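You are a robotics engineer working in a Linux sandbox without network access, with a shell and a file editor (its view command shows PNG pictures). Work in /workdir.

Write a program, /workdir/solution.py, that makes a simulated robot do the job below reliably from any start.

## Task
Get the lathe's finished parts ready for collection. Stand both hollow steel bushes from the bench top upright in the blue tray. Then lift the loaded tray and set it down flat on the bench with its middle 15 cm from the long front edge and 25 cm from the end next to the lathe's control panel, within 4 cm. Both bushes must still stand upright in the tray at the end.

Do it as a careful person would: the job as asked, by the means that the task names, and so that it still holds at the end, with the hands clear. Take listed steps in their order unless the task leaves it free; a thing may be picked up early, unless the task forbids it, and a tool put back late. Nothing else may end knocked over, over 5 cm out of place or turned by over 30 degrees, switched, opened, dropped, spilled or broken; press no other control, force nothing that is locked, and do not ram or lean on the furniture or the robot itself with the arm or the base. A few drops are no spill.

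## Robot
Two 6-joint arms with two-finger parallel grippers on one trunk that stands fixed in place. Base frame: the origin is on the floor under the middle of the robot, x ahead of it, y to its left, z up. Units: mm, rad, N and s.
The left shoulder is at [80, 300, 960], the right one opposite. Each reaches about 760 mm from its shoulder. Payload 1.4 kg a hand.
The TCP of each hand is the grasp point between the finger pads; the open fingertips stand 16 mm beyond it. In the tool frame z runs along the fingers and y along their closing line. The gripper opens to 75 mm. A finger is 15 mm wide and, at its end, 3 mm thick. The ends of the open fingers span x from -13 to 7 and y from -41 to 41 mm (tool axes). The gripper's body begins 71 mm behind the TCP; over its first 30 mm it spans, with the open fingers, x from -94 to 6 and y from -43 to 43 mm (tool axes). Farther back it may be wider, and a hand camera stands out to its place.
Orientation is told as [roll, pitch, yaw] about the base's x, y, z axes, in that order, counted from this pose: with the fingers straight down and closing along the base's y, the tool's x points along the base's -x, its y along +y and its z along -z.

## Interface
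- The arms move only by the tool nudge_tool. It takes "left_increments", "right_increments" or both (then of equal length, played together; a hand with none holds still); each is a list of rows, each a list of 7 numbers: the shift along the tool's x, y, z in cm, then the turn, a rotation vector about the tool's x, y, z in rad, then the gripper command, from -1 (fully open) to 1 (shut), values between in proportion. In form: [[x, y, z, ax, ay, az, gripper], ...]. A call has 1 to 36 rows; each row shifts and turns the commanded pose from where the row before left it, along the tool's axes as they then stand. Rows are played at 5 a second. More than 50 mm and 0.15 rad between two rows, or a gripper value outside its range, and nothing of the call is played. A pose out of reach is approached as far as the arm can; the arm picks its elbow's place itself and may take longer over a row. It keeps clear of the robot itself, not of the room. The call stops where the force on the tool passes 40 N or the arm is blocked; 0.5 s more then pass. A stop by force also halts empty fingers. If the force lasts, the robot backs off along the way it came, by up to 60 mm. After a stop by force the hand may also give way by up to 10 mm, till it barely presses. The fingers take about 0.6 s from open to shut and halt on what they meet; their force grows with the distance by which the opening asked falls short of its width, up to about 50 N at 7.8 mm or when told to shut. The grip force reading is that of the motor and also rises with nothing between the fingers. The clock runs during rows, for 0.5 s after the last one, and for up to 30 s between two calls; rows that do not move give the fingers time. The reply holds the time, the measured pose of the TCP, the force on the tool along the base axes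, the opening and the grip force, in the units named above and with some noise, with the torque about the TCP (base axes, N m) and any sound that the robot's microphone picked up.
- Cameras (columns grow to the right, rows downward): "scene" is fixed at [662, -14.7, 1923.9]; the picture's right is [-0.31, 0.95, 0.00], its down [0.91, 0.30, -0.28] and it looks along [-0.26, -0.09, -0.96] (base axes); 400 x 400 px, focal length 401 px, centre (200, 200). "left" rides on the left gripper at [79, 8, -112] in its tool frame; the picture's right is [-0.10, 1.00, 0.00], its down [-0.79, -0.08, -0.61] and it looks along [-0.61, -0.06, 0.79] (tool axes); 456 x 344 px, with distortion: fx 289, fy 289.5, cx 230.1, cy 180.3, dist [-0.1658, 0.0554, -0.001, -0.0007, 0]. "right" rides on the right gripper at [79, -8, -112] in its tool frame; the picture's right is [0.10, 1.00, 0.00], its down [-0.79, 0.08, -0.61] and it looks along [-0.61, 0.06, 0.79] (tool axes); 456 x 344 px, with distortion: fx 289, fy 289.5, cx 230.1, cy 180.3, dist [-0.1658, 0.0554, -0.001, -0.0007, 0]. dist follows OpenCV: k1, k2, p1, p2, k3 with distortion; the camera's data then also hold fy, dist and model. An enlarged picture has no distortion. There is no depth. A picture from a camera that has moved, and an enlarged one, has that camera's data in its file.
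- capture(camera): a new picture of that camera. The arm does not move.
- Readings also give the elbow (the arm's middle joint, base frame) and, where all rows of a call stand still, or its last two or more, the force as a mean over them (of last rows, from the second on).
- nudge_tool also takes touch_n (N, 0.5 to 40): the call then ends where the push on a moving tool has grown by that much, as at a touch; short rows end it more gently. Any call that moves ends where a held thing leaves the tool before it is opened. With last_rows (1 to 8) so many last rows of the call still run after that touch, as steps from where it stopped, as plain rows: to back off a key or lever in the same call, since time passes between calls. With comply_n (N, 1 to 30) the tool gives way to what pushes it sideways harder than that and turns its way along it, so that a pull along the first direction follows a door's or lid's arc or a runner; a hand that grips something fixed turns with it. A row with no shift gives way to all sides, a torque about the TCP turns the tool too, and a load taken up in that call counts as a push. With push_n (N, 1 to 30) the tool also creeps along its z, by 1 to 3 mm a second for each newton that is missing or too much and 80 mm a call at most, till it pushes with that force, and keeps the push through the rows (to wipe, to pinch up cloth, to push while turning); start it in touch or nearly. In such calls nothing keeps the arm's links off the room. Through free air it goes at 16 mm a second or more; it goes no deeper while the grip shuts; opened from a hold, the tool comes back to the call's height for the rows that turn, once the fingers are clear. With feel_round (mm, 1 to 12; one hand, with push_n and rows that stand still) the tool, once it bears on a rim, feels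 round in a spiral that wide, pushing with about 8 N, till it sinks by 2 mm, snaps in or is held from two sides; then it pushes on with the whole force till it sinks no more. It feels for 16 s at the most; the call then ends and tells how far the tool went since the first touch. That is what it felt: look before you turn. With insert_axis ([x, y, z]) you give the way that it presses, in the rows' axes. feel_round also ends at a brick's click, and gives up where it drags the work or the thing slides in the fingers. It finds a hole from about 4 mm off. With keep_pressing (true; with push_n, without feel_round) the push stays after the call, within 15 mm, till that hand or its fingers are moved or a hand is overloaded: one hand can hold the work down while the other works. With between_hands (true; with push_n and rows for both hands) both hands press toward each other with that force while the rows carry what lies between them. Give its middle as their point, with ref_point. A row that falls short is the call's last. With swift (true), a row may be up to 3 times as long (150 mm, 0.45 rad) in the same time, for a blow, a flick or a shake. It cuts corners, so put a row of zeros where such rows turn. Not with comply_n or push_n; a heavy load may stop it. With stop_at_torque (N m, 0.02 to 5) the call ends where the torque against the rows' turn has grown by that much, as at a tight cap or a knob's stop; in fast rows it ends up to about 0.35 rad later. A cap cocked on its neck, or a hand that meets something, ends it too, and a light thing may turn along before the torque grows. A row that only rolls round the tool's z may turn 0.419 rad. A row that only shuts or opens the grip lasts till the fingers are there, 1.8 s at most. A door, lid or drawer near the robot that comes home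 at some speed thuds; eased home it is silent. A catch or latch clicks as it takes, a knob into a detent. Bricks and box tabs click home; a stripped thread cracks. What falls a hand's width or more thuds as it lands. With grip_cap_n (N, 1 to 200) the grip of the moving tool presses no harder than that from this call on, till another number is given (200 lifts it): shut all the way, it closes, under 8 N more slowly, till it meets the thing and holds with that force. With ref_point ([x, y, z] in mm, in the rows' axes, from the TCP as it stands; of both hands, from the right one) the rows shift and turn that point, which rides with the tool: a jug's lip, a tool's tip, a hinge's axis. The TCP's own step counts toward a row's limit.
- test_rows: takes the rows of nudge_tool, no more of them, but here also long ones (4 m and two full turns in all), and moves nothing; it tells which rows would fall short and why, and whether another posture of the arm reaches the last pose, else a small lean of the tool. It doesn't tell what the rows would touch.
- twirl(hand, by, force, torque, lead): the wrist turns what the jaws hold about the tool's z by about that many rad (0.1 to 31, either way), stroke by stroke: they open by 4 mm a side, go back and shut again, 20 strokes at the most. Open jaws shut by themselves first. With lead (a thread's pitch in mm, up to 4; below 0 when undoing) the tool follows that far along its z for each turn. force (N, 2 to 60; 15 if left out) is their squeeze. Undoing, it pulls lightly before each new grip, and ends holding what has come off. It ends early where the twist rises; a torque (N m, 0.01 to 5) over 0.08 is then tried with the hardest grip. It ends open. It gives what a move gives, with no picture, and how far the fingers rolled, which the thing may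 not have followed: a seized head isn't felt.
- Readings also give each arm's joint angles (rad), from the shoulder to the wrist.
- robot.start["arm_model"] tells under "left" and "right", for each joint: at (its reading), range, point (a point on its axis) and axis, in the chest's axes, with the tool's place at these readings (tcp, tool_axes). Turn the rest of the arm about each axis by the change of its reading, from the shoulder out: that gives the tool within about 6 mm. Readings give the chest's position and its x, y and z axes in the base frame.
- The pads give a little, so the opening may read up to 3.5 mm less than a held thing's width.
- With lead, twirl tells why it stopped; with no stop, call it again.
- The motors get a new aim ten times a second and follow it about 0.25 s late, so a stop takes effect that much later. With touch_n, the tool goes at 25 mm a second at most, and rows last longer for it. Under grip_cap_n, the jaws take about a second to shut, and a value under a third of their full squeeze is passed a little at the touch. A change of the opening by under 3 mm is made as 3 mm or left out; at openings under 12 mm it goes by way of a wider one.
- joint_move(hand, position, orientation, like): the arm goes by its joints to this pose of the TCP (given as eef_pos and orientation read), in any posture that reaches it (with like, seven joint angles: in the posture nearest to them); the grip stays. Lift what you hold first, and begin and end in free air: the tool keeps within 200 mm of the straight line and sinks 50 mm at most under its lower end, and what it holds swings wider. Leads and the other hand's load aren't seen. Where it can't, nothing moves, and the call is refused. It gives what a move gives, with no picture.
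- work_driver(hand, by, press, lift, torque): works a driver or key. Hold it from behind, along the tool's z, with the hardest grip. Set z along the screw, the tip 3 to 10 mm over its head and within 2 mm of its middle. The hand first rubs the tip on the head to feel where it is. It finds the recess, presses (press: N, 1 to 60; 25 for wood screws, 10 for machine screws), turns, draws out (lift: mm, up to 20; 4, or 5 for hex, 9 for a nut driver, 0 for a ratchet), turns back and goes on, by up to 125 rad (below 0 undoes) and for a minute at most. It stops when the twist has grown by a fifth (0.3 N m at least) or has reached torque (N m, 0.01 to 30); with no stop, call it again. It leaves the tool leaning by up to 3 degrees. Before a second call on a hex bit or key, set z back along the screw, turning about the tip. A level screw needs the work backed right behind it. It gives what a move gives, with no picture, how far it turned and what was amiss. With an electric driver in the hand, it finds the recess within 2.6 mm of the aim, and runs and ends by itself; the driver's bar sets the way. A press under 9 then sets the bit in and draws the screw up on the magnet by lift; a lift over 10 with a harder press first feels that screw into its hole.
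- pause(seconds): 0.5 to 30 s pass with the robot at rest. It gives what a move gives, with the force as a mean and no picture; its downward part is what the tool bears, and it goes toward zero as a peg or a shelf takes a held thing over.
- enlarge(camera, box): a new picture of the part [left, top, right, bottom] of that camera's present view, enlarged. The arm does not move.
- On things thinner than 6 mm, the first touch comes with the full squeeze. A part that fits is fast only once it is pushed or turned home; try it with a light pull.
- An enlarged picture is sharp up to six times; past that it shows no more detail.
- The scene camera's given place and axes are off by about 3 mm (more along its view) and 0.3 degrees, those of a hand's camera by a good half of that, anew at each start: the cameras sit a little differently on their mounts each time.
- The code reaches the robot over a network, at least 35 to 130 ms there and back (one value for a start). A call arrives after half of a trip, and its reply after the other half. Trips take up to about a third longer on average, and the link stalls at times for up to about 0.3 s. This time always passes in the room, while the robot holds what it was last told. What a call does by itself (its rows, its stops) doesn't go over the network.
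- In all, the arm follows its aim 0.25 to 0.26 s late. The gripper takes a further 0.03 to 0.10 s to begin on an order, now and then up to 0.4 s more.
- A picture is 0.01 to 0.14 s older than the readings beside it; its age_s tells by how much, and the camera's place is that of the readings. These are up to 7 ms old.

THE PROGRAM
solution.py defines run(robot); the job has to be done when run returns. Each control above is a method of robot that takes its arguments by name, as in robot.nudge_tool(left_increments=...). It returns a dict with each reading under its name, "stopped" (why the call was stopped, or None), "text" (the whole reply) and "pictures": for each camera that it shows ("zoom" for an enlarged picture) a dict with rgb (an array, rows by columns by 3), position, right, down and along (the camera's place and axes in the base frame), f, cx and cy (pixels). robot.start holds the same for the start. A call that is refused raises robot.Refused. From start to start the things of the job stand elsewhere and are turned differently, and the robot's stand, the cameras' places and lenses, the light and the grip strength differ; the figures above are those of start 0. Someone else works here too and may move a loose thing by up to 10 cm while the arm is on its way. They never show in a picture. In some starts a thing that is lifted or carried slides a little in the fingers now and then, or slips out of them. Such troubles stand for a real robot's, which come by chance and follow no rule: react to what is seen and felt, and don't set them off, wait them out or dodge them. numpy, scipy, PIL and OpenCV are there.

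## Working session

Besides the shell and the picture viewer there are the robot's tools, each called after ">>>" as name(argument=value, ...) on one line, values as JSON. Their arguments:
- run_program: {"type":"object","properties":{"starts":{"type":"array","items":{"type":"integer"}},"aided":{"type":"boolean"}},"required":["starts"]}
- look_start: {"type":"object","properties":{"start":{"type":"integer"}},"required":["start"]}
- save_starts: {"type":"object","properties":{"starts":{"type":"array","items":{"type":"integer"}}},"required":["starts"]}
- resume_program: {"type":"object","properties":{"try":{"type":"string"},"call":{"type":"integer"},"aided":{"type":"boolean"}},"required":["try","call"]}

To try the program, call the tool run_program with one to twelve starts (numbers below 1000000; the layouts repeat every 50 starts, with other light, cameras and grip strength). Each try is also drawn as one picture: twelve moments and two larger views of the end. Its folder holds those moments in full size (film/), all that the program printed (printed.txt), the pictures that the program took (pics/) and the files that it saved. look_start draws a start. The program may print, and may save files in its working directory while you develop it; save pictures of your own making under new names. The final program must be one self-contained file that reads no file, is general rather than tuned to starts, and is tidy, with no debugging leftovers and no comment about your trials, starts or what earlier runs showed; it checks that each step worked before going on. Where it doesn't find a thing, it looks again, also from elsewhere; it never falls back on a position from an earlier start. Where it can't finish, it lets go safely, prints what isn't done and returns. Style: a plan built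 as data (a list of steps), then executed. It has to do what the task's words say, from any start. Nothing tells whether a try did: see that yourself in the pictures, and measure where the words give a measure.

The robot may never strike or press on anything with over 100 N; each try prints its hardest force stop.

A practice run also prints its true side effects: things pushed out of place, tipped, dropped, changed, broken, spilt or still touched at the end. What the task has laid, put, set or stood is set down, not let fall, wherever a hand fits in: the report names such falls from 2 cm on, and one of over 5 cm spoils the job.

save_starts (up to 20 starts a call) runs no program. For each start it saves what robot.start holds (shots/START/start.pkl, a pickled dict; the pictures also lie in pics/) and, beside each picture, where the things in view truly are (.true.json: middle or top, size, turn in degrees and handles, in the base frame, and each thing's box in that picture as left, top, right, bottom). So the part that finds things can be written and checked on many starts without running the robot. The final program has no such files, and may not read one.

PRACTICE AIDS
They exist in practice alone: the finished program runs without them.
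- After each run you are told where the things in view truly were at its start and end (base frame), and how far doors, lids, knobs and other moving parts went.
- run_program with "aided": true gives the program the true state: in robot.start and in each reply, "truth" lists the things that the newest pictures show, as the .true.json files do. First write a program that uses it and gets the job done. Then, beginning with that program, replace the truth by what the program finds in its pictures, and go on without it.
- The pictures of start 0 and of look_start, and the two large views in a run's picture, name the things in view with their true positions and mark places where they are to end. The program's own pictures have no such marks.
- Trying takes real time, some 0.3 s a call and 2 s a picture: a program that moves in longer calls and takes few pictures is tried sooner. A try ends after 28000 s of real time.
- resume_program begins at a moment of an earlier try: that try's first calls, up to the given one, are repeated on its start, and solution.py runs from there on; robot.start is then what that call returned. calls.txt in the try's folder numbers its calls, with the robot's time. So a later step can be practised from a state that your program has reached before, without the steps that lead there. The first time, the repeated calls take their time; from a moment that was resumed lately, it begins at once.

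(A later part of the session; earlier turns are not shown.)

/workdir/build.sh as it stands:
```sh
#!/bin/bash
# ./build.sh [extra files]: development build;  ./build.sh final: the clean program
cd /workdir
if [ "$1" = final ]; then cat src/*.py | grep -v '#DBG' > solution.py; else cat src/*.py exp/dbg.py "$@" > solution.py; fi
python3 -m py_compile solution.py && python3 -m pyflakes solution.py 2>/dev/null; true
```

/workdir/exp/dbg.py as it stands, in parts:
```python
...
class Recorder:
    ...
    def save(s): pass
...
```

View /workdir/runs/051_start800/film.png

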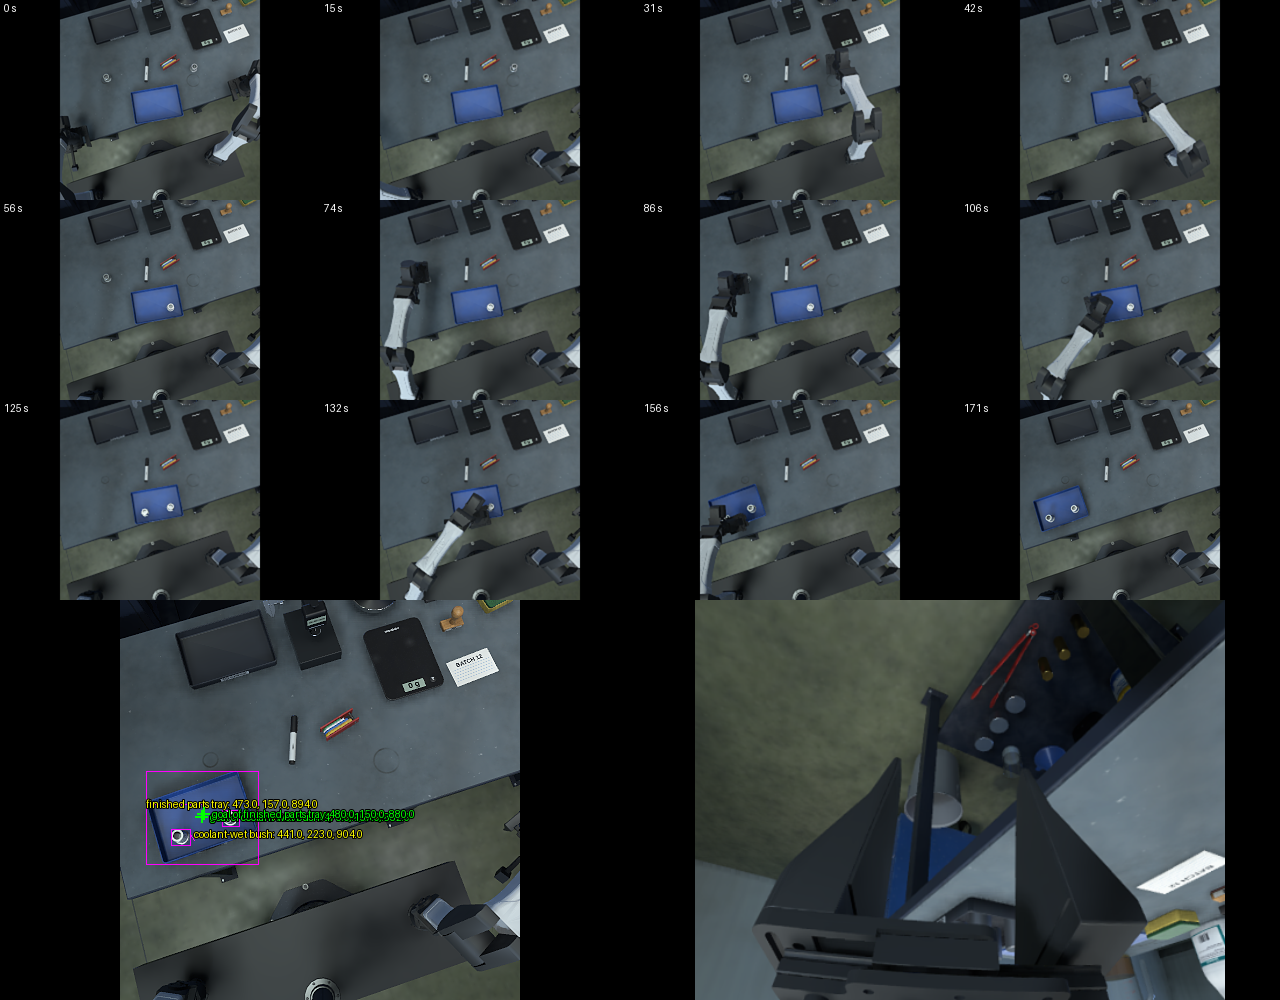

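View /workdir/runs/051_start808/film.png

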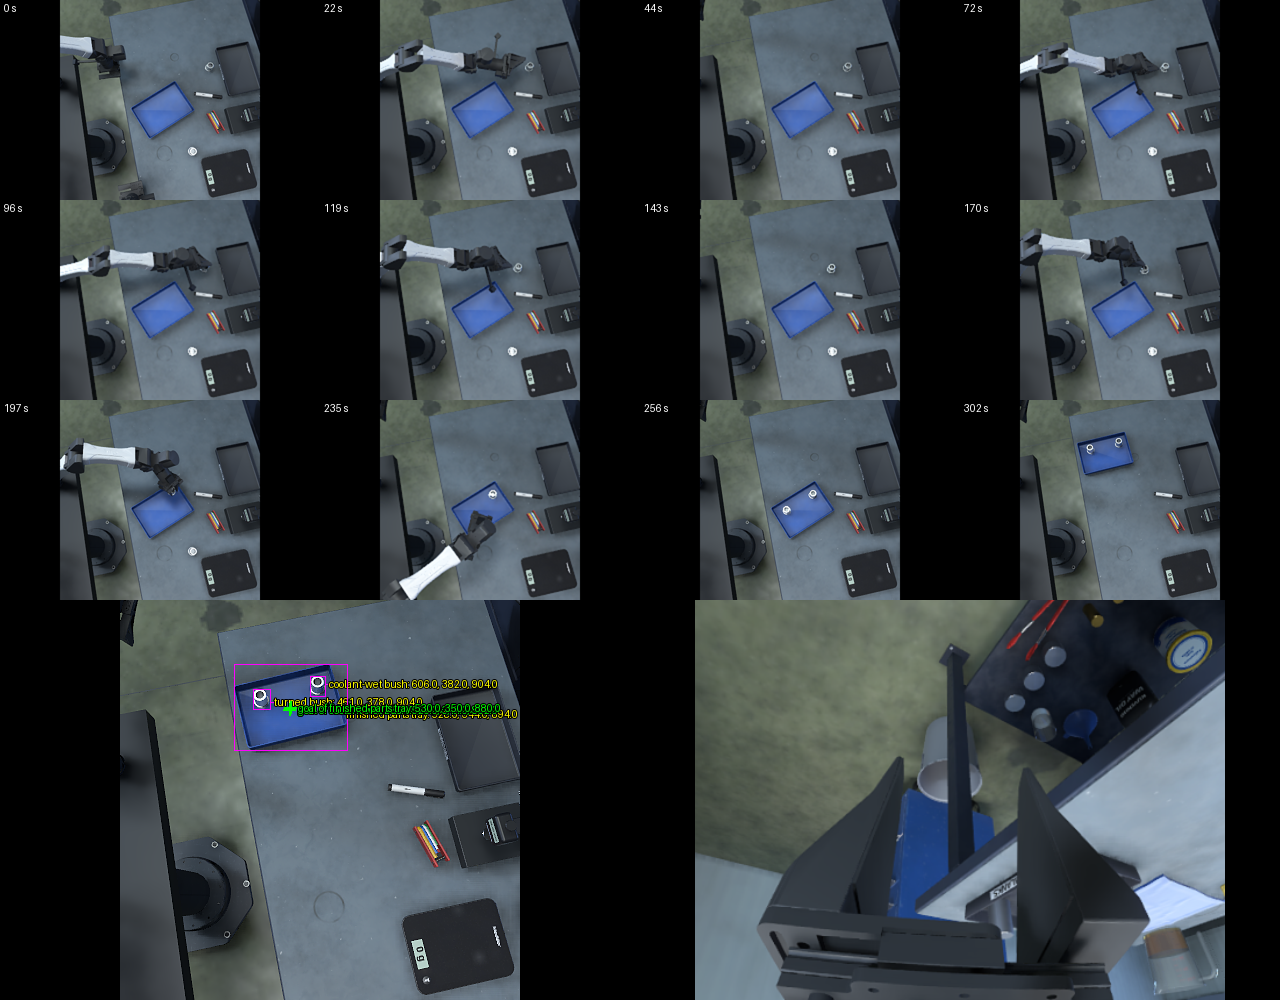

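```bash
cd /workdir; for s in 800 807; do echo == $s; grep -n -i -B4 -A5 "left the tool" runs/051_start$s/calls.txt | cut -c1-200; done; ls runs/051_start800; head -5 runs/051_start800/calls.txt | cut -c1-200
```

```text
== 800
== 807
calls.txt
film
film.png
pics
printed.txt
solution.py
1 1.4 s nudge_tool
2 3.8 s nudge_tool
3 4.6 s joint_move
4 5.9 s nudge_tool
5 8.1 s nudge_tool
```

>>> run_program(starts=[812,813,814,815,816,817,818,819,820,821,822,823])

```text
start 812: the program ran to its end; ended at 355 s after 323 calls; force stops 1, the hardest at 43 N; side effects: none; picture: runs/052_start812/film.png
truly, at the start (base frame, mm): turned bush middle [584.0, -239.0, 900.0], turned -91.0 degrees; finished parts tray top [438.0, 3.0, 882.0], turned 159.0 degrees; coolant-wet bush middle [657.0, 165.0, 900.0], turned -85.0 degrees; finished parts tray middle [438.0, 3.0, 894.0], turned 159.0 degrees; inspection bench top [640.0, -310.0, 880.0], turned -90.0 degrees; batch card middle [600.0, -570.0, 881.0], turned -86.0 degrees; steel blank middle [382.0, -830.0, 914.0], turned -90.0 degrees; steel blank middle [458.0, -830.0, 914.0], turned -90.0 degrees; parts scale middle [680.0, -390.0, 889.0], turned -90.0 degrees
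truly, at the end (base frame, mm): turned bush middle [498.0, 301.0, 904.0], turned -18.0 degrees; finished parts tray top [426.0, 259.0, 882.0], turned -179.0 degrees; coolant-wet bush middle [358.0, 295.0, 904.0], turned 134.0 degrees; finished parts tray middle [426.0, 259.0, 894.0], turned -179.0 degrees; inspection bench top [640.0, -310.0, 880.0], turned -90.0 degrees; steel blank middle [382.0, -830.0, 914.0], turned -90.0 degrees; steel blank middle [458.0, -830.0, 914.0], turned -90.0 degrees; batch card middle [600.0, -570.0, 881.0], turned -86.0 degrees; steel blank middle [382.0, -910.0, 914.0], turned -90.0 degrees
truly, parts that move: comparator plunger slides from 0 (shut) to 7 (open) mm: -0 at the start, -0 to -0 on the way, -0 at the end; calliper sliding jaw slides from 0 (shut) to 150 (open) mm: -0 at the start, -0 to -0 on the way, -0 at the end; parts scale tare button slides from 0 (shut) to 2 (open) mm: -0 at the start, -0 to -0 on the way, -0 at the end
Trouble: the fingers do not hold the bush, or not that alone
Trouble: stopped in row 5 (left hand): the held thing left the tool; the commanded pose is now the measured one
Trouble: stopped in row 1 (left hand): the force on the tool passed its limit at 43 N (the readings are from after the stop); the commanded pose is now the measured one
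Trouble: stopped in row 5 (left hand): the held thing left the tool; the commanded pose is now the measured one
Trouble: stopped in row 5 (left hand): the held thing left the tool; the commanded pose is now the measured one
Trouble: stopped in row 5 (left hand): the held thing left the tool; the commanded pose is now the measured one
Done.

start 813: the program ran to its end; ended at 415 s after 300 calls; force stops 0; side effects: none; picture: runs/052_start813/film.png
truly, at the start (base frame, mm): turned bush middle [558.0, -323.0, 900.0], turned 87.0 degrees; finished parts tray top [588.0, -109.0, 882.0], turned -99.0 degrees; coolant-wet bush middle [751.0, -11.0, 900.0], turned 102.0 degrees; finished parts tray middle [588.0, -109.0, 894.0], turned -99.0 degrees; inspection bench top [740.0, -410.0, 880.0], turned -90.0 degrees
truly, at the end (base frame, mm): turned bush middle [569.0, 102.0, 904.0], turned 83.0 degrees; finished parts tray top [522.0, 159.0, 882.0], turned -87.0 degrees; coolant-wet bush middle [488.0, 91.0, 904.0], turned 74.0 degrees; finished parts tray middle [522.0, 159.0, 894.0], turned -87.0 degrees; inspection bench top [740.0, -410.0, 880.0], turned -90.0 degrees
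truly, parts that move: calliper sliding jaw slides from 0 (shut) to 150 (open) mm: -0 at the start, -0 to -0 on the way, -0 at the end; parts scale tare button slides from 0 (shut) to 2 (open) mm: -0 at the start, -0 to -0 on the way, -0 at the end; comparator plunger slides from 0 (shut) to 7 (open) mm: -0 at the start, -0 to -0 on the way, -0 at the end
Trouble: the bush is no longer where it was
Done.

start 814: the program ran to its end; ended at 151 s after 135 calls; force stops 0; side effects: none; picture: runs/052_start814/film.png
truly, at the start (base frame, mm): turned bush middle [440.0, -279.0, 900.0], turned -27.0 degrees; finished parts tray top [534.0, -74.0, 882.0], turned 88.0 degrees; coolant-wet bush middle [603.0, 143.0, 900.0], turned -19.0 degrees; finished parts tray middle [534.0, -74.0, 894.0], turned 88.0 degrees; inspection bench top [690.0, -360.0, 880.0], turned -90.0 degrees; parts scale tare button middle [644.0, -495.0, 899.0], slid to -0.0 (shut 0.0, open 2.0); hex key set middle [738.0, -210.0, 894.0], turned -75.0 degrees; parts scale middle [730.0, -440.0, 889.0], turned -90.0 degrees
truly, at the end (base frame, mm): turned bush middle [441.0, 132.0, 904.0], turned -36.0 degrees; finished parts tray top [473.0, 194.0, 882.0], turned 89.0 degrees; coolant-wet bush middle [447.0, 258.0, 904.0], turned -65.0 degrees; finished parts tray middle [473.0, 194.0, 894.0], turned 89.0 degrees; inspection bench top [690.0, -360.0, 880.0], turned -90.0 degrees; steel blank middle [432.0, -880.0, 914.0], turned -90.0 degrees
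truly, parts that move: parts scale tare button slides from 0 (shut) to 2 (open) mm: -0 at the start, -0 to -0 on the way, -0 at the end; comparator plunger slides from 0 (shut) to 7 (open) mm: -0 at the start, -0 to -0 on the way, -0 at the end
Trouble: the bush is no longer where it was
Done.

start 815: the program ran to its end; ended at 151 s after 130 calls; force stops 0; side effects: none; picture: runs/052_start815/film.png
truly, at the start (base frame, mm): turned bush middle [454.0, -226.0, 900.0], turned 89.0 degrees; finished parts tray top [398.0, -60.0, 882.0], turned -90.0 degrees; coolant-wet bush middle [595.0, 172.0, 900.0], turned 168.0 degrees; finished parts tray middle [398.0, -60.0, 894.0], turned -90.0 degrees; hex key set middle [568.0, -210.0, 894.0], turned -75.0 degrees; marker pen middle [568.0, -80.0, 889.0], turned -20.0 degrees; parts scale middle [730.0, -440.0, 889.0], turned -90.0 degrees
truly, at the end (base frame, mm): turned bush middle [445.0, 146.0, 904.0], turned 9.0 degrees; finished parts tray top [478.0, 208.0, 882.0], turned -90.0 degrees; coolant-wet bush middle [445.0, 274.0, 904.0], turned -173.0 degrees; finished parts tray middle [478.0, 208.0, 894.0], turned -90.0 degrees; inspection bench top [690.0, -360.0, 880.0], turned -90.0 degrees; steel blank middle [432.0, -880.0, 914.0], turned -90.0 degrees
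Done.

start 816: the program ran to its end; ended at 195 s after 154 calls; force stops 0; side effects: none; picture: runs/052_start816/film.png
truly, at the start (base frame, mm): turned bush middle [505.0, -358.0, 900.0], turned 108.0 degrees; finished parts tray top [502.0, -131.0, 882.0], turned 98.0 degrees; coolant-wet bush middle [695.0, 12.0, 900.0], turned -19.0 degrees; finished parts tray middle [502.0, -131.0, 894.0], turned 98.0 degrees; inspection bench top [740.0, -410.0, 880.0], turned -90.0 degrees
truly, at the end (base frame, mm): turned bush middle [498.0, 83.0, 904.0], turned 118.0 degrees; finished parts tray top [525.0, 150.0, 882.0], turned 94.0 degrees; coolant-wet bush middle [487.0, 217.0, 904.0], turned 20.0 degrees; finished parts tray middle [525.0, 150.0, 894.0], turned 94.0 degrees; inspection bench top [740.0, -410.0, 880.0], turned -90.0 degrees
truly, parts that move: comparator plunger slides from 0 (shut) to 7 (open) mm: -0 at the start, -0 to -0 on the way, -0 at the end; parts scale tare button slides from 0 (shut) to 2 (open) mm: -0 at the start, -0 to -0 on the way, -0 at the end; calliper sliding jaw slides from 0 (shut) to 150 (open) mm: -0 at the start, -0 to -0 on the way, -0 at the end
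Trouble: the bush is no longer where it was
Done.

start 817: the program ran to its end; ended at 128 s after 121 calls; force stops 0; side effects: none; picture: runs/052_start817/film.png
truly, at the start (base frame, mm): turned bush middle [475.0, -295.0, 900.0], turned -158.0 degrees; finished parts tray top [403.0, -110.0, 882.0], turned -90.0 degrees; coolant-wet bush middle [544.0, 68.0, 900.0], turned 74.0 degrees; finished parts tray middle [403.0, -110.0, 894.0], turned -90.0 degrees; inspection bench top [690.0, -410.0, 880.0], turned -90.0 degrees; hex key set middle [573.0, -260.0, 894.0], turned -75.0 degrees; marker pen middle [573.0, -130.0, 889.0], turned -20.0 degrees; parts scale tare button middle [644.0, -545.0, 899.0], slid to -0.0 (shut 0.0, open 2.0)
truly, at the end (base frame, mm): turned bush middle [447.0, 88.0, 904.0], turned -175.0 degrees; finished parts tray top [476.0, 155.0, 882.0], turned -90.0 degrees; coolant-wet bush middle [443.0, 217.0, 904.0], turned 111.0 degrees; finished parts tray middle [476.0, 155.0, 894.0], turned -90.0 degrees; inspection bench top [690.0, -410.0, 880.0], turned -90.0 degrees
truly, parts that move: parts scale tare button slides from 0 (shut) to 2 (open) mm: -0 at the start, -0 to -0 on the way, -0 at the end; comparator plunger slides from 0 (shut) to 7 (open) mm: -0 at the start, -0 to -0 on the way, -0 at the end
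Done.

start 818: the program ran to its end; ended at 151 s after 136 calls; force stops 0; side effects: none; picture: runs/052_start818/film.png
truly, at the start (base frame, mm): turned bush middle [363.0, -237.0, 900.0], turned 130.0 degrees; finished parts tray top [366.0, -60.0, 882.0], turned -90.0 degrees; coolant-wet bush middle [633.0, 82.0, 900.0], turned 17.0 degrees; finished parts tray middle [366.0, -60.0, 894.0], turned -90.0 degrees; inspection bench top [640.0, -360.0, 880.0], turned -90.0 degrees; hex key set middle [536.0, -210.0, 894.0], turned -75.0 degrees; marker pen middle [536.0, -80.0, 889.0], turned -20.0 degrees; parts scale tare button middle [594.0, -495.0, 899.0], slid to -0.0 (shut 0.0, open 2.0); parts scale middle [680.0, -440.0, 889.0], turned -90.0 degrees; comparator plunger middle [793.0, -220.0, 1023.0], slid to -0.0 (shut 0.0, open 7.0); batch card middle [600.0, -620.0, 881.0], turned -86.0 degrees; length comparator middle [820.0, -220.0, 985.0], turned -90.0 degrees
truly, at the end (base frame, mm): turned bush middle [400.0, 135.0, 904.0], turned 117.0 degrees; finished parts tray top [430.0, 200.0, 882.0], turned -90.0 degrees; coolant-wet bush middle [394.0, 267.0, 904.0], turned 47.0 degrees; finished parts tray middle [430.0, 200.0, 894.0], turned -90.0 degrees; inspection bench top [640.0, -360.0, 880.0], turned -90.0 degrees; steel blank middle [382.0, -880.0, 914.0], turned -90.0 degrees; parts scale tare button middle [594.0, -495.0, 899.0], slid to -0.0 (shut 0.0, open 2.0); batch card middle [600.0, -620.0, 881.0], turned -86.0 degrees
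truly, parts that move: parts scale tare button slides from 0 (shut) to 2 (open) mm: -0 at the start, -0 to -0 on the way, -0 at the end; comparator plunger slides from 0 (shut) to 7 (open) mm: -0 at the start, -0 to -0 on the way, -0 at the end; calliper sliding jaw slides from 0 (shut) to 150 (open) mm: -0 at the start, -0 to -0 on the way, -0 at the end
Trouble: the bush is no longer where it was
Done.

start 819: the program ran to its end; ended at 163 s after 150 calls; force stops 0; side effects: none; picture: runs/052_start819/film.png
truly, at the start (base frame, mm): turned bush middle [591.0, -250.0, 900.0], turned -130.0 degrees; finished parts tray top [485.0, -70.0, 882.0], turned 3.0 degrees; coolant-wet bush middle [670.0, 97.0, 900.0], turned -2.0 degrees; finished parts tray middle [485.0, -70.0, 894.0], turned 3.0 degrees; inspection bench top [740.0, -410.0, 880.0], turned -90.0 degrees; hex key set middle [710.0, -197.0, 894.0], turned -75.0 degrees
truly, at the end (base frame, mm): turned bush middle [472.0, 176.0, 904.0], turned -42.0 degrees; finished parts tray top [534.0, 145.0, 882.0], turned 2.0 degrees; coolant-wet bush middle [598.0, 181.0, 904.0], turned -58.0 degrees; finished parts tray middle [534.0, 145.0, 894.0], turned 2.0 degrees; inspection bench top [740.0, -410.0, 880.0], turned -90.0 degrees
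truly, parts that move: comparator plunger slides from 0 (shut) to 7 (open) mm: -0 at the start, -0 to -0 on the way, -0 at the end
Trouble: stopped in row 1 (left hand): the held thing left the tool; the commanded pose is now the measured one
Done.

start 820: the program ran to its end; ended at 206 s after 166 calls; force stops 0; side effects: none; picture: runs/052_start820/film.png
truly, at the start (base frame, mm): turned bush middle [694.0, -309.0, 900.0], turned -109.0 degrees; finished parts tray top [448.0, -101.0, 882.0], turned -162.0 degrees; coolant-wet bush middle [744.0, 41.0, 900.0], turned 4.0 degrees; finished parts tray middle [448.0, -101.0, 894.0], turned -162.0 degrees; inspection bench top [690.0, -360.0, 880.0], turned -90.0 degrees; parts scale tare button middle [644.0, -495.0, 899.0], slid to -0.0 (shut 0.0, open 2.0); hex key set middle [737.0, -210.0, 894.0], turned -75.0 degrees; parts scale middle [730.0, -440.0, 889.0], turned -90.0 degrees
truly, at the end (base frame, mm): turned bush middle [408.0, 229.0, 904.0], turned -20.0 degrees; finished parts tray top [476.0, 196.0, 882.0], turned -178.0 degrees; coolant-wet bush middle [547.0, 231.0, 904.0], turned -49.0 degrees; finished parts tray middle [476.0, 196.0, 894.0], turned -178.0 degrees; inspection bench top [690.0, -360.0, 880.0], turned -90.0 degrees; steel blank middle [432.0, -880.0, 914.0], turned -90.0 degrees
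truly, parts that move: parts scale tare button slides from 0 (shut) to 2 (open) mm: -0 at the start, -0 to -0 on the way, -0 at the end; comparator plunger slides from 0 (shut) to 7 (open) mm: -0 at the start, -0 to -0 on the way, -0 at the end; calliper sliding jaw slides from 0 (shut) to 150 (open) mm: -0 at the start, -0 to -0 on the way, -0 at the end
Done.

start 821: the program ran to its end; ended at 201 s after 164 calls; force stops 0; side effects: none; picture: runs/052_start821/film.png
truly, at the start (base frame, mm): turned bush middle [508.0, -174.0, 900.0], turned -79.0 degrees; finished parts tray top [488.0, -10.0, 882.0], turned -90.0 degrees; coolant-wet bush middle [725.0, 219.0, 900.0], turned -77.0 degrees; finished parts tray middle [488.0, -10.0, 894.0], turned -90.0 degrees; inspection bench top [740.0, -310.0, 880.0], turned -90.0 degrees; hex key set middle [658.0, -160.0, 894.0], turned -75.0 degrees; marker pen middle [658.0, -30.0, 889.0], turned -20.0 degrees
truly, at the end (base frame, mm): turned bush middle [500.0, 171.0, 904.0], turned -154.0 degrees; finished parts tray top [522.0, 238.0, 882.0], turned -85.0 degrees; coolant-wet bush middle [482.0, 302.0, 904.0], turned -60.0 degrees; finished parts tray middle [522.0, 238.0, 894.0], turned -85.0 degrees; inspection bench top [740.0, -310.0, 880.0], turned -90.0 degrees; steel blank middle [482.0, -830.0, 914.0], turned -90.0 degrees
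truly, parts that move: comparator plunger slides from 0 (shut) to 7 (open) mm: -0 at the start, -0 to -0 on the way, -0 at the end; parts scale tare button slides from 0 (shut) to 2 (open) mm: -0 at the start, -0 to -0 on the way, -0 at the end
Trouble: stopped in row 4 (right hand): the held thing left the tool; the commanded pose is now the measured one
Done.

start 822: the program ran to its end; ended at 162 s after 151 calls; force stops 0; side effects: none; picture: runs/052_start822/film.png
truly, at the start (base frame, mm): turned bush middle [397.0, -271.0, 900.0], turned 45.0 degrees; finished parts tray top [447.0, -56.0, 882.0], turned 89.0 degrees; coolant-wet bush middle [599.0, 160.0, 900.0], turned 54.0 degrees; finished parts tray middle [447.0, -56.0, 894.0], turned 89.0 degrees; inspection bench top [690.0, -410.0, 880.0], turned -90.0 degrees; batch card middle [650.0, -670.0, 881.0], turned -86.0 degrees
truly, at the end (base frame, mm): turned bush middle [446.0, 80.0, 904.0], turned 43.0 degrees; finished parts tray top [478.0, 145.0, 882.0], turned 89.0 degrees; coolant-wet bush middle [444.0, 210.0, 904.0], turned 68.0 degrees; finished parts tray middle [478.0, 145.0, 894.0], turned 89.0 degrees; inspection bench top [690.0, -410.0, 880.0], turned -90.0 degrees
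truly, parts that move: comparator plunger slides from 0 (shut) to 7 (open) mm: -0 at the start, -0 to -0 on the way, -0 at the end; parts scale tare button slides from 0 (shut) to 2 (open) mm: -0 at the start, -0 to -0 on the way, -0 at the end
Trouble: stopped in row 3 (right hand): the held thing left the tool; the commanded pose is now the measured one
Trouble: the bush is no longer where it was
Done.

start 823: the program ran to its end; ended at 269 s after 203 calls; force stops 0; side effects: none; picture: runs/052_start823/film.png
truly, at the start (base frame, mm): turned bush middle [535.0, -259.0, 900.0], turned -155.0 degrees; finished parts tray top [514.0, 46.0, 882.0], turned 18.0 degrees; coolant-wet bush middle [780.0, 154.0, 900.0], turned 51.0 degrees; finished parts tray middle [514.0, 46.0, 894.0], turned 18.0 degrees; inspection bench top [690.0, -260.0, 880.0], turned -90.0 degrees; parts scale tare button middle [644.0, -395.0, 899.0], slid to -0.0 (shut 0.0, open 2.0); batch card middle [650.0, -520.0, 881.0], turned -86.0 degrees; parts scale middle [730.0, -340.0, 889.0], turned -90.0 degrees
truly, at the end (base frame, mm): turned bush middle [409.0, 327.0, 904.0], turned -89.0 degrees; finished parts tray top [480.0, 291.0, 882.0], turned 4.0 degrees; coolant-wet bush middle [551.0, 329.0, 904.0], turned -22.0 degrees; finished parts tray middle [480.0, 291.0, 894.0], turned 4.0 degrees; inspection bench top [690.0, -260.0, 880.0], turned -90.0 degrees; steel blank middle [432.0, -860.0, 914.0], turned -90.0 degrees; blank tray middle [470.0, -860.0, 894.0], turned -90.0 degrees
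truly, parts that move: parts scale tare button slides from 0 (shut) to 2 (open) mm: -0 at the start, -0 to -0 on the way, -0 at the end; comparator plunger slides from 0 (shut) to 7 (open) mm: -0 at the start, -0 to -0 on the way, -0 at the end; calliper sliding jaw slides from 0 (shut) to 150 (open) mm: -0 at the start, -0 to -0 on the way, -0 at the end
Trouble: a pose was out of reach
Done.
```

View /workdir/runs/052_start812/film.png

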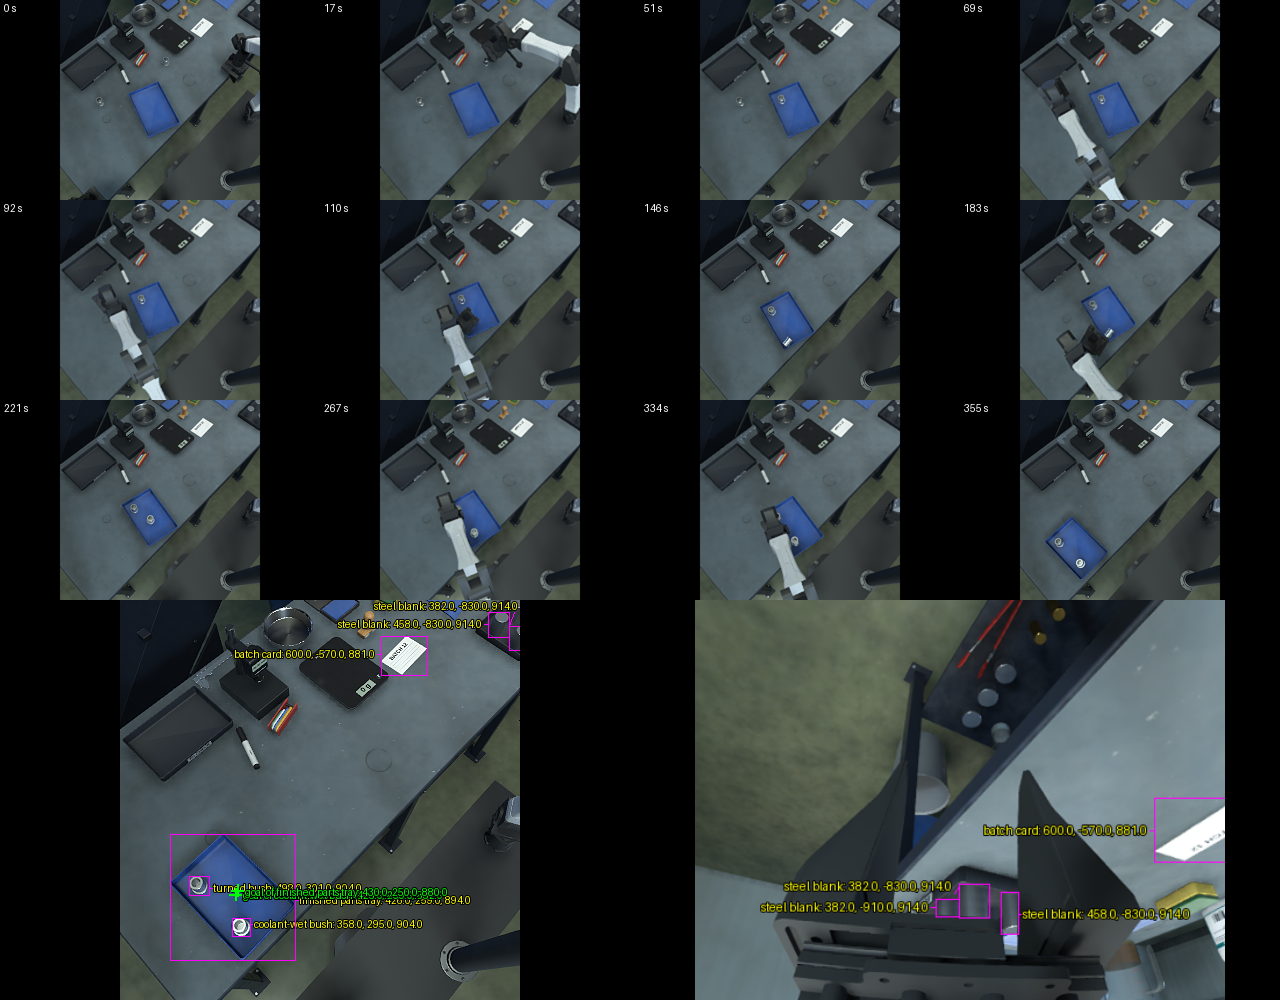

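```bash
cd /workdir && awk '{printf "%s:%s:%s ", $1,$2,substr($4,1,3)}' runs/052_start812/calls.txt | fold -w 200; echo; ls runs/052_start812/pics | grep png | tr '\n' ' ' | fold -w 200; cat exp/dbg.py | head -80
```

```text
1:2.6:nud 2:3.4:joi 3:4.7:nud 4:7.1:nud 5:7.9:joi 6:8.0:cap 7:9.1:enl 8:9.2:enl 9:11.6:cap 10:12.7:enl 11:12.8:enl 12:17.2:nud 13:17.3:enl 14:18.9:nud 15:19.0:enl 16:20.6:nud 17:21.4:nud 18:21.4:enl 1
9:23.0:nud 20:23.8:nud 21:24.6:nud 22:26.1:nud 23:27.2:nud 24:28.2:nud 25:28.3:enl 26:29.6:nud 27:29.7:enl 28:31.3:nud 29:31.4:enl 30:32.8:nud 31:32.8:enl 32:34.2:nud 33:35.0:nud 34:35.0:enl 35:36.4:n
ud 36:36.4:enl 37:38.0:nud 38:38.1:enl 39:38.3:cap 40:38.7:cap 41:39.6:nud 42:40.5:nud 43:41.3:nud 44:42.1:nud 45:43.7:nud 46:44.6:nud 47:46.4:nud 48:51.4:nud 49:51.5:cap 50:52.6:enl 51:52.8:enl 52:57
.4:nud 53:57.5:enl 54:59.3:nud 55:59.4:enl 56:61.1:nud 57:61.9:nud 58:62.0:enl 59:63.6:nud 60:64.4:nud 61:65.2:nud 62:66.7:nud 63:67.7:nud 64:68.8:nud 65:73.4:nud 66:73.5:cap 67:74.7:enl 68:74.8:enl 6
9:79.9:nud 70:79.9:enl 71:81.8:nud 72:81.9:enl 73:83.4:nud 74:83.5:enl 75:85.2:nud 76:86.0:nud 77:87.8:nud 78:89.0:nud 79:89.8:nud 80:89.8:enl 81:92.2:nud 82:92.9:nud 83:93.7:nud 84:93.8:enl 85:95.5:n
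ud 86:96.3:nud 87:96.4:enl 88:98.1:nud 89:98.2:enl 90:99.9:nud 91:100.0:enl 92:101.7:nud 93:101.8:enl 94:103.5:nud 95:104.5:nud 96:104.5:enl 97:104.8:cap 98:105.2:cap 99:106.0:nud 100:106.8:nud 101:10
8.2:nud 102:108.9:nud 103:110.5:nud 104:111.9:nud 105:113.7:nud 106:114.5:nud 107:119.5:nud 108:119.5:cap 109:120.7:enl 110:120.8:enl 111:125.3:nud 112:125.3:cap 113:126.6:nud 114:126.6:cap 115:127.9:
nud 116:128.7:nud 117:128.7:cap 118:130.1:nud 119:131.1:nud 120:133.1:nud 121:134.7:nud 122:135.7:nud 123:136.4:nud 124:136.5:cap 125:138.1:nud 126:138.2:cap 127:140.2:nud 128:141.2:nud 129:141.9:nud 
130:145.5:nud 131:146.3:joi 132:146.4:cap 133:147.6:enl 134:147.7:enl 135:147.8:enl 136:147.9:enl 137:148.0:enl 138:148.2:enl 139:148.7:enl 140:149.3:enl 141:149.9:enl 142:150.5:enl 143:156.8:nud 144:
156.8:enl 145:158.5:nud 146:158.6:enl 147:160.2:nud 148:160.3:enl 149:161.8:nud 150:163.0:nud 151:164.2:nud 152:165.1:nud 153:166.1:nud 154:167.2:nud 155:170.7:nud 156:171.5:joi 157:171.5:cap 158:172.
7:enl 159:172.8:enl 160:172.9:enl 161:173.0:enl 162:173.1:enl 163:173.3:enl 164:173.8:enl 165:174.4:enl 166:174.9:enl 167:175.5:enl 168:183.2:nud 169:183.3:enl 170:184.9:nud 171:184.9:enl 172:186.5:nu
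d 173:187.2:nud 174:188.0:nud 175:188.1:enl 176:189.3:nud 177:190.1:nud 178:190.8:nud 179:192.3:nud 180:193.7:nud 181:194.7:nud 182:194.8:enl 183:196.4:nud 184:196.5:enl 185:198.2:nud 186:199.0:nud 18
7:199.8:nud 188:199.8:enl 189:201.6:nud 190:202.4:nud 191:202.4:enl 192:204.2:nud 193:204.2:enl 194:206.0:nud 195:206.0:enl 196:206.9:nud 197:208.1:nud 198:209.1:nud 199:209.8:nud 200:211.4:nud 201:21
2.4:nud 202:214.4:nud 203:215.1:nud 204:220.9:nud 205:221.0:cap 206:222.2:enl 207:222.3:enl 208:228.1:nud 209:228.2:enl 210:229.7:nud 211:229.8:enl 212:231.5:nud 213:232.3:nud 214:232.3:enl 215:234.0:
nud 216:235.0:nud 217:236.0:nud 218:236.0:enl 219:237.8:nud 220:237.8:enl 221:239.6:nud 222:239.7:enl 223:239.9:cap 224:240.3:cap 225:241.1:nud 226:241.9:nud 227:242.7:nud 228:244.2:nud 229:245.2:nud 
230:247.0:nud 231:252.4:nud 232:252.5:cap 233:253.5:enl 234:253.6:enl 235:257.6:nud 236:257.6:cap 237:258.9:nud 238:259.0:cap 239:260.2:nud 240:261.0:nud 241:261.0:cap 242:262.5:nud 243:263.6:nud 244:
265.6:nud 245:267.3:nud 246:268.3:nud 247:269.2:nud 248:272.8:nud 249:273.6:joi 250:273.7:cap 251:274.9:enl 252:275.0:enl 253:278.9:nud 254:278.9:cap 255:280.2:nud 256:280.2:cap 257:281.4:nud 258:282.
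2:nud 259:282.3:cap 260:283.7:nud 261:284.7:nud 262:286.7:nud 263:288.6:nud 264:289.6:nud 265:290.6:nud 266:294.2:nud 267:295.0:joi 268:295.0:cap 269:296.2:enl 270:296.3:enl 271:300.2:nud 272:300.3:ca
p 273:301.5:nud 274:301.6:cap 275:302.8:nud 276:303.6:nud 277:303.6:cap 278:305.1:nud 279:306.2:nud 280:308.2:nud 281:309.8:nud 282:310.9:nud 283:311.9:nud 284:315.5:nud 285:316.3:joi 286:316.3:cap 28
7:317.5:enl 288:317.6:enl 289:321.5:nud 290:321.6:cap 291:322.8:nud 292:322.9:cap 293:324.1:nud 294:324.9:nud 295:324.9:cap 296:326.4:nud 297:327.5:nud 298:329.4:nud 299:331.0:nud 300:332.0:nud 301:33
2.8:nud 302:332.8:cap 303:334.4:nud 304:334.5:cap 305:336.1:nud 306:336.2:cap 307:337.9:nud 308:338.0:cap 309:339.7:nud 310:339.8:cap 311:341.4:nud 312:341.5:cap 313:343.3:nud 314:344.3:nud 315:345.1:
nud 316:347.6:nud 317:348.6:nud 318:350.6:nud 319:351.4:nud 320:353.7:nud 321:353.8:cap 322:354.9:enl 323:355.0:enl 
000_left.png 000_right.png 000_scene.png 007_scene.png 008_zoom.png 009_zoom.png 010_scene.png 011_zoom.png 012_zoom.png 015_zoom.png 017_zoom.png 020_zoom.png 029_zoom.png 031_zoom.png 033_zoom.png 0
35_zoom.png 039_zoom.png 041_zoom.png 043_zoom.png 044_scene.png 045_right.png 056_scene.png 057_zoom.png 058_zoom.png 061_zoom.png 063_zoom.png 066_zoom.png 076_scene.png 077_zoom.png 078_zoom.png 08
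1_zoom.png 083_zoom.png 085_zoom.png 092_zoom.png 097_zoom.png 100_zoom.png 103_zoom.png 105_zoom.png 107_zoom.png 111_zoom.png 112_scene.png 113_left.png 125_scene.png 126_zoom.png 127_zoom.png 129_l
eft.png 132_left.png 135_left.png 143_left.png 145_left.png 152_scene.png 153_zoom.png 154_zoom.png 155_zoom.png 156_zoom.png 157_zoom.png 158_zoom.png 159_zoom.png 160_zoom.png 161_zoom.png 162_zoom.
png 165_zoom.png 167_zoom.png 169_zoom.png 179_scene.png 180_zoom.png 181_zoom.png 182_zoom.png 183_zoom.png 184_zoom.png 185_zoom.png 186_zoom.png 187_zoom.png 188_zoom.png 189_zoom.png 192_zoom.png 
194_zoom.png 198_zoom.png 206_zoom.png 208_zoom.png 212_zoom.png 215_zoom.png 218_zoom.png 220_zoom.png 231_scene.png 232_zoom.png 233_zoom.png 235_zoom.png 237_zoom.png 240_zoom.png 245_zoom.png 247_
zoom.png 249_zoom.png 250_scene.png 251_right.png 259_scene.png 260_zoom.png 261_zoom.png 263_left.png 265_left.png 268_left.png 278_scene.png 279_zoom.png 280_zoom.png 282_left.png 284_left.png 287_l
eft.png 297_scene.png 298_zoom.png 299_zoom.png 301_left.png 303_left.png 306_left.png 316_scene.png 317_zoom.png 318_zoom.png 320_left.png 322_left.png 325_left.png 332_left.png 335_left.png 337_left
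.png 339_left.png 341_left.png 343_left.png 353_scene.png 354_zoom.png 355_zoom.png 

import pickle
np.set_printoptions(precision=1, suppress=True, linewidth=200)
OUT=open('out.txt','w'); LOG=[]; LAST={}
def note(*a): print(*a,file=OUT,flush=True)
def odd(r): return [l for l in r['text'].split('\n') if not l.startswith(('left_','right_','chest','time','left joints','right joints'))]
def TR(name,near=None):
    c=[a for a in LAST.get('truth',[]) if name in a['name'] and 'centre' in a and 'blank' not in a['name'] and ('tray'!=name or 'finished' in a['name'])]
    if near is not None: c.sort(key=lambda a:np.linalg.norm(a['centre']-near))
    return '' if not c else f"T={c[0]['centre']} y{c[0]['yaw']} t{c[0]['tilt']} z{c[0]['foot_top_z']}"
def PEEK(job,name,arm):
    if 'truth' in job.scene.robot.start:
        job.scene.robot.capture(camera=arm.hand); note('  PEEK',arm.pose()[0],TR(name,arm.pose()[0]))
class Recorder:
    def __init__(s,r): s.r=r; s.start=r.start; s.Refused=r.Refused
    def __getattr__(s,n):
        def f(**k):
            r=getattr(s.r,n)(**k)
            if 'truth' in r and r.get('pictures'): LAST['truth']=r['truth']
            if n=='nudge_tool' and [l for l in odd(r) if not l.startswith('stops so far')]: note('ODD',odd(r))
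            return r
        return f
    def save(s): pass
_look=Arm.look
def look(self,*a):
    v=_look(self,*a); VIEWS.append((self.hand,self.pose(),v,LAST.get('truth'),self.width)); pickle.dump(VIEWS[-1],open('view%02d.pkl'%len(VIEWS),'wb')); note('  view',len(VIEWS)); return v
VIEWS=[]; Arm.look=look
SHOTS=[]
def SHOT(job,bush,arm):
    if 'truth' in job.scene.robot.start:
        v=job.scene.look(bush.middle,90); SHOTS.append((v,arm.pose(),bush.foot)); pickle.dump(SHOTS,open('shots.pkl','wb'))
        job.scene.robot.capture(camera=arm.hand) if not TR('bush',bush.foot) else None
        p,R=arm.pose(); note('  SHOT tip',p+16*R[:,2],'F',arm.reading[arm.hand+'_contact_force'],TR('bush',bush.foot))

def HARNESS(job): pass
def FINAL(job):
    b=job.bench; note('FINAL tray',b.tray,'goal',b.goal,[(x.middle,x.upright) for x in b.bushes],'t',job.arms[0].reading['time'],job.arms[1].reading['time'])
    for a in LAST.get('truth',[]):
        if a['name']=='inspection bench' and b.tray is not None:
            t=np.radians(a['yaw']); left=-heading(t); back=np.array([left[1],-left[0],0]); g=np.array(a['top'])-210*back+560*left
            for c in LAST['truth']:
                if c['name']=='finished parts tray' and 'centre' in c: note('FINAL true miss',(c['centre']-g)[:2],'goal error',(b.goal-g)[:2])
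```

```bash
cd /workdir && cp solution.py final_v1.py && ./build.sh && cat o.sh
```

```text
#!/bin/bash
# last run's out.txt for each given start; G = lines to leave out
for s in "$@"; do d=$(ls -d runs/*_start$s | sort -t/ -k2 -n | tail -1); echo "== $d"; grep -Ev "${G:-^  (line|sweep|view|ODD)}" $d/out.txt | sed 's/  */ /g; s/\[ /[/g; s/\. / /g; s/\.\]/]/g; s/\.0,/,/g; s/\.0\]/]/g' | cut -c1-170; done
```

>>> run_program(starts=[812], aided=true)

```text
start 812: the program ran to its end; ended at 132 s after 129 calls; force stops 0; side effects: none; picture: runs/053_start812/film.png
truly, at the start (base frame, mm): turned bush middle [584.0, -239.0, 900.0], turned -91.0 degrees; finished parts tray top [438.0, 3.0, 882.0], turned 159.0 degrees; coolant-wet bush middle [657.0, 165.0, 900.0], turned -85.0 degrees; finished parts tray middle [438.0, 3.0, 894.0], turned 159.0 degrees; inspection bench top [640.0, -310.0, 880.0], turned -90.0 degrees; batch card middle [600.0, -570.0, 881.0], turned -86.0 degrees; steel blank middle [382.0, -830.0, 914.0], turned -90.0 degrees; steel blank middle [458.0, -830.0, 914.0], turned -90.0 degrees; parts scale middle [680.0, -390.0, 889.0], turned -90.0 degrees
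truly, at the end (base frame, mm): turned bush middle [495.0, 289.0, 904.0], turned -23.0 degrees; finished parts tray top [423.0, 256.0, 882.0], turned 180.0 degrees; coolant-wet bush middle [355.0, 295.0, 904.0], turned -153.0 degrees; finished parts tray middle [423.0, 256.0, 894.0], turned 180.0 degrees; inspection bench top [640.0, -310.0, 880.0], turned -90.0 degrees; steel blank middle [382.0, -830.0, 914.0], turned -90.0 degrees; steel blank middle [458.0, -830.0, 914.0], turned -90.0 degrees; steel blank middle [382.0, -910.0, 914.0], turned -90.0 degrees; batch card middle [600.0, -570.0, 881.0], turned -86.0 degrees
truly, parts that move: comparator plunger slides from 0 (shut) to 7 (open) mm: -0 at the start, -0 to -0 on the way, -0 at the end; calliper sliding jaw slides from 0 (shut) to 150 (open) mm: -0 at the start, -0 to -0 on the way, -0 at the end; parts scale tare button slides from 0 (shut) to 2 (open) mm: -0 at the start, -0 to -0 on the way, -0 at the end
Done.
```

```bash
cd /workdir && G='^  (sweep|view|ODD)' ./o.sh 812 | sed -n '/CARRY/,$p' | head -50
python3 - <<'E'
from PIL import Image
d='/workdir/runs/052_start812/pics/'
fs=['135_left','143_left','145_left','268_left','287_left','306_left','325_left','332_left']
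W=Image.new('RGB',(4*342,2*258))
for i,f in enumerate(fs): W.paste(Image.open(d+f+'.png').resize((342,258)),(i%4*342,i//4*258))
W.save('/workdir/m812.png')
E
```

```text
CARRY left 16.0 [-0.8 -83.5 23.5] lean 25 [0 0 20]
 sight tray [-3.5 6 -5.6] [1.7 1.3 -0.3] 0.43 T=[438, 3, 894] y159.0 t0 z[880, 908]
 learn left [2.6 -2.1 5.8] [-0.9 -1.9 0.3]
 line left [470.6 80.7 958.5] miss [0.1 0.6 -5.7] [0.6 0.4 -0.2] trim [0 0 0] [0 0 0] q3 1.24
 sight tray [0.6 -0.2 -0.7] [-0 0.2 -0.2] 0.38 T=[438, 3, 894] y159.0 t0 z[880, 908]
 learn left [1.8 -2.4 6.5] [-0.7 -2.1 0.6]
 line left [470.6 80.7 937.5] miss [-0.2 -0.1 -6.2] [0.4 0.4 -0.2] trim [0 0 0] [0 0 0] q3 1.31
 line left [470.6 80.7 937.5] miss [-0.1 -0 -0.6] [0.3 0.5 -0.2] trim [-0.2 -0.1 -6.2] [0 0 0] q3 1.33
 sight tray [1.6 0.4 0.9] [0.1 0 -0.4] 0.33 T=[438, 3, 894] y159.0 t0 z[880, 908]
 learn left [0.5 -3.4 5.6] [-0.8 -2.1 0.9]
 line left [470.6 80.7 903.5] miss [-0.9 1.6 -0.8] [0.5 0.6 -0.4] trim [-0.2 -0.1 -6.2] [0 0 0] q3 1.42
 grip 0 2.9 58.0
 line left [470.6 80.7 911.5] miss [7.6 3.9 2 ] [1.2 -2.5 -0.1] trim [-5.2 -13.6 13.8] [-4.6 1.7 0 ] q3 1.39
 line left [470.6 80.7 939.5] miss [13.2 1.4 9.1] [0.2 -4.5 0 ] trim [-5.2 -13.6 13.8] [-4.6 1.7 0 ] q3 1.29
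 line left [470.6 80.7 939.5] miss [12.4 1.2 3.1] [0.1 -1.5 -0.1] trim [-5.2 -13.6 22.9] [-4.3 -2.8 0 ] q3 1.35
 held: slide 0.3 low 28 tilt 1.7 share 0.25 T=[425, 4, 924] y160.0 t2 z[904, 944]
 line left [464.3 123.2 939.5] miss [13.3 3 2.5] [-0 -1.1 -0.2] trim [-4.1 -14 22.9] [-4.1 -3.1 0 ] q3 1.50
 held: slide 1.1 low 28 tilt 1.6 share 0.25 T=[421, 42, 925] y163.0 t2 z[905, 944]
 line left [458 165.8 939.5] miss [11.7 4.4 0.4] [-0 -0.7 -0.2] trim [-2.9 -14.3 22.9] [-3.8 -3.4 0 ] q3 1.61
 held: slide 0.4 low 32 tilt 1.2 share 0.25 T=[422, 82, 928] y166.0 t2 z[909, 946]
 line left [451.7 208.3 939.5] miss [13 7.3 -2.4] [0.1 -0.7 -0.1] trim [-1.5 -14.5 22.9] [-3.5 -3.8 0 ] q3 1.70
 held: slide 3.0 low 32 tilt 1.2 share 0.25 T=[419, 121, 931] y169.0 t2 z[913, 949]
 line left [445.4 250.8 939.5] miss [10.1 6.7 -3 ] [0.2 -0.5 -0.3] trim [-0 -14.6 22.9] [-3.1 -4.1 0 ] q3 1.75
 held: slide 3.6 low 31 tilt 0.9 share 0.24 T=[421, 164, 927] y173.0 t1 z[911, 943]
 line left [439.1 293.4 939.5] miss [8.5 8 -3.4] [0.1 -0.1 -0.2] trim [1.6 -14.5 22.9] [-2.6 -4.4 0 ] q3 1.79
 held: slide 2.7 low 32 tilt 0.9 share 0.23 T=[420, 206, 927] y176.0 t1 z[911, 943]
 line left [432.7 335.9 939.5] miss [5.8 9.1 -4.8] [0.1 0.2 -0.4] trim [3.2 -14.2 22.9] [-2.1 -4.7 0 ] q3 1.80
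 held: slide 4.2 low 33 tilt 0.6 share 0.23 T=[421, 248, 928] y180.0 t1 z[912, 945]
 line left [432.7 335.9 913.5] miss [8.7 8.8 -11.1] [0.1 0.5 -0.3] trim [3.2 -14.2 22.9] [-2.1 -4.7 0 ] q3 1.88
 line left [432.7 335.9 913.5] miss [2.8 1.3 -0.3] [0.2 0.5 -0.3] trim [11.9 -5.4 11.8] [-2.1 -4.7 0 ] q3 1.88
 line left [431 338.6 897.5] miss [2.8 4.2 -9.7] [2.6 -0.3 -0.4] trim [0 0 0] [0 0 0] q3 1.89
 grip 38.0 37.7 0.2
 line left [432.7 335.9 973.5] miss [0.1 0.7 6.5] [0.5 -0.9 -0.1] trim [0 0 0] [0 0 0] q3 1.67
 tray [425.6 258.7 880 ] 0.0 match 0.91 share 1.00 T=[423, 256, 894] y180.0 t0 z[880, 908]
 bush [356.5 298.1 904 ] 0.74 T=[355, 295, 904] y-153.0 t0 z[884, 924]
 bush [496.9 292.4 904 ] 0.69 T=[495, 289, 904] y-23.0 t0 z[884, 924]
FINAL tray [425.6 258.7 880 ] goal [431.3 252.4 880 ] [(array([356.5, 298.1, 904 ]), np.True_), (array([496.9, 292.4, 904 ]), np.True_)] t 130.3 47.8
FINAL true miss [-7 6] goal error [1.3 2.4]
```

View /workdir/m812.png

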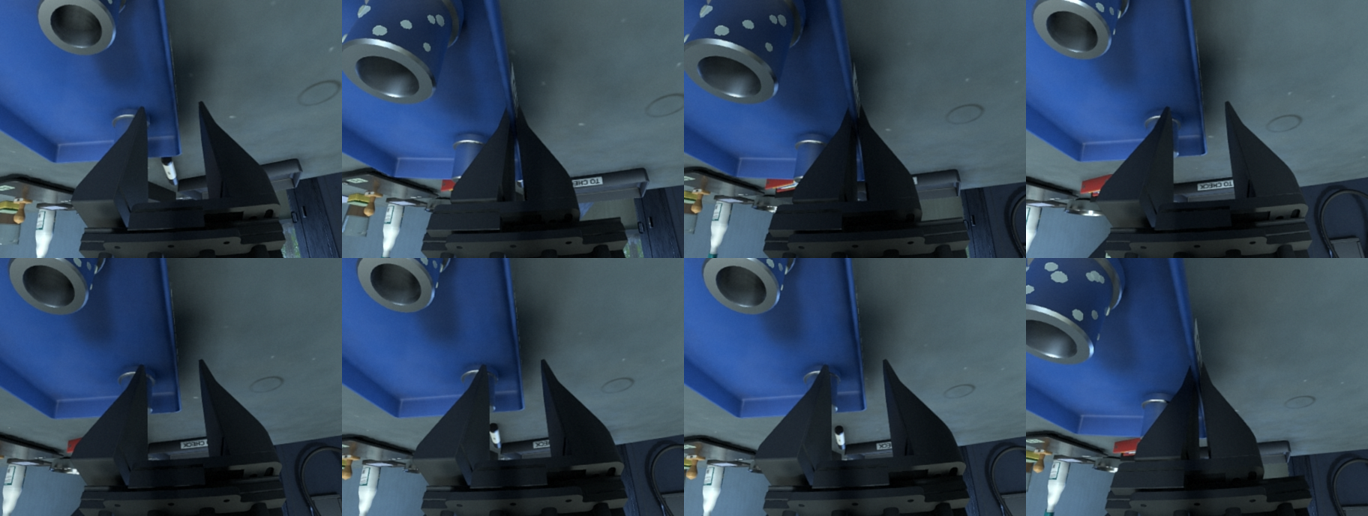

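```bash
cd /workdir && ./build.sh final && cmp solution.py final_v1.py && echo same
```

```text
same
```

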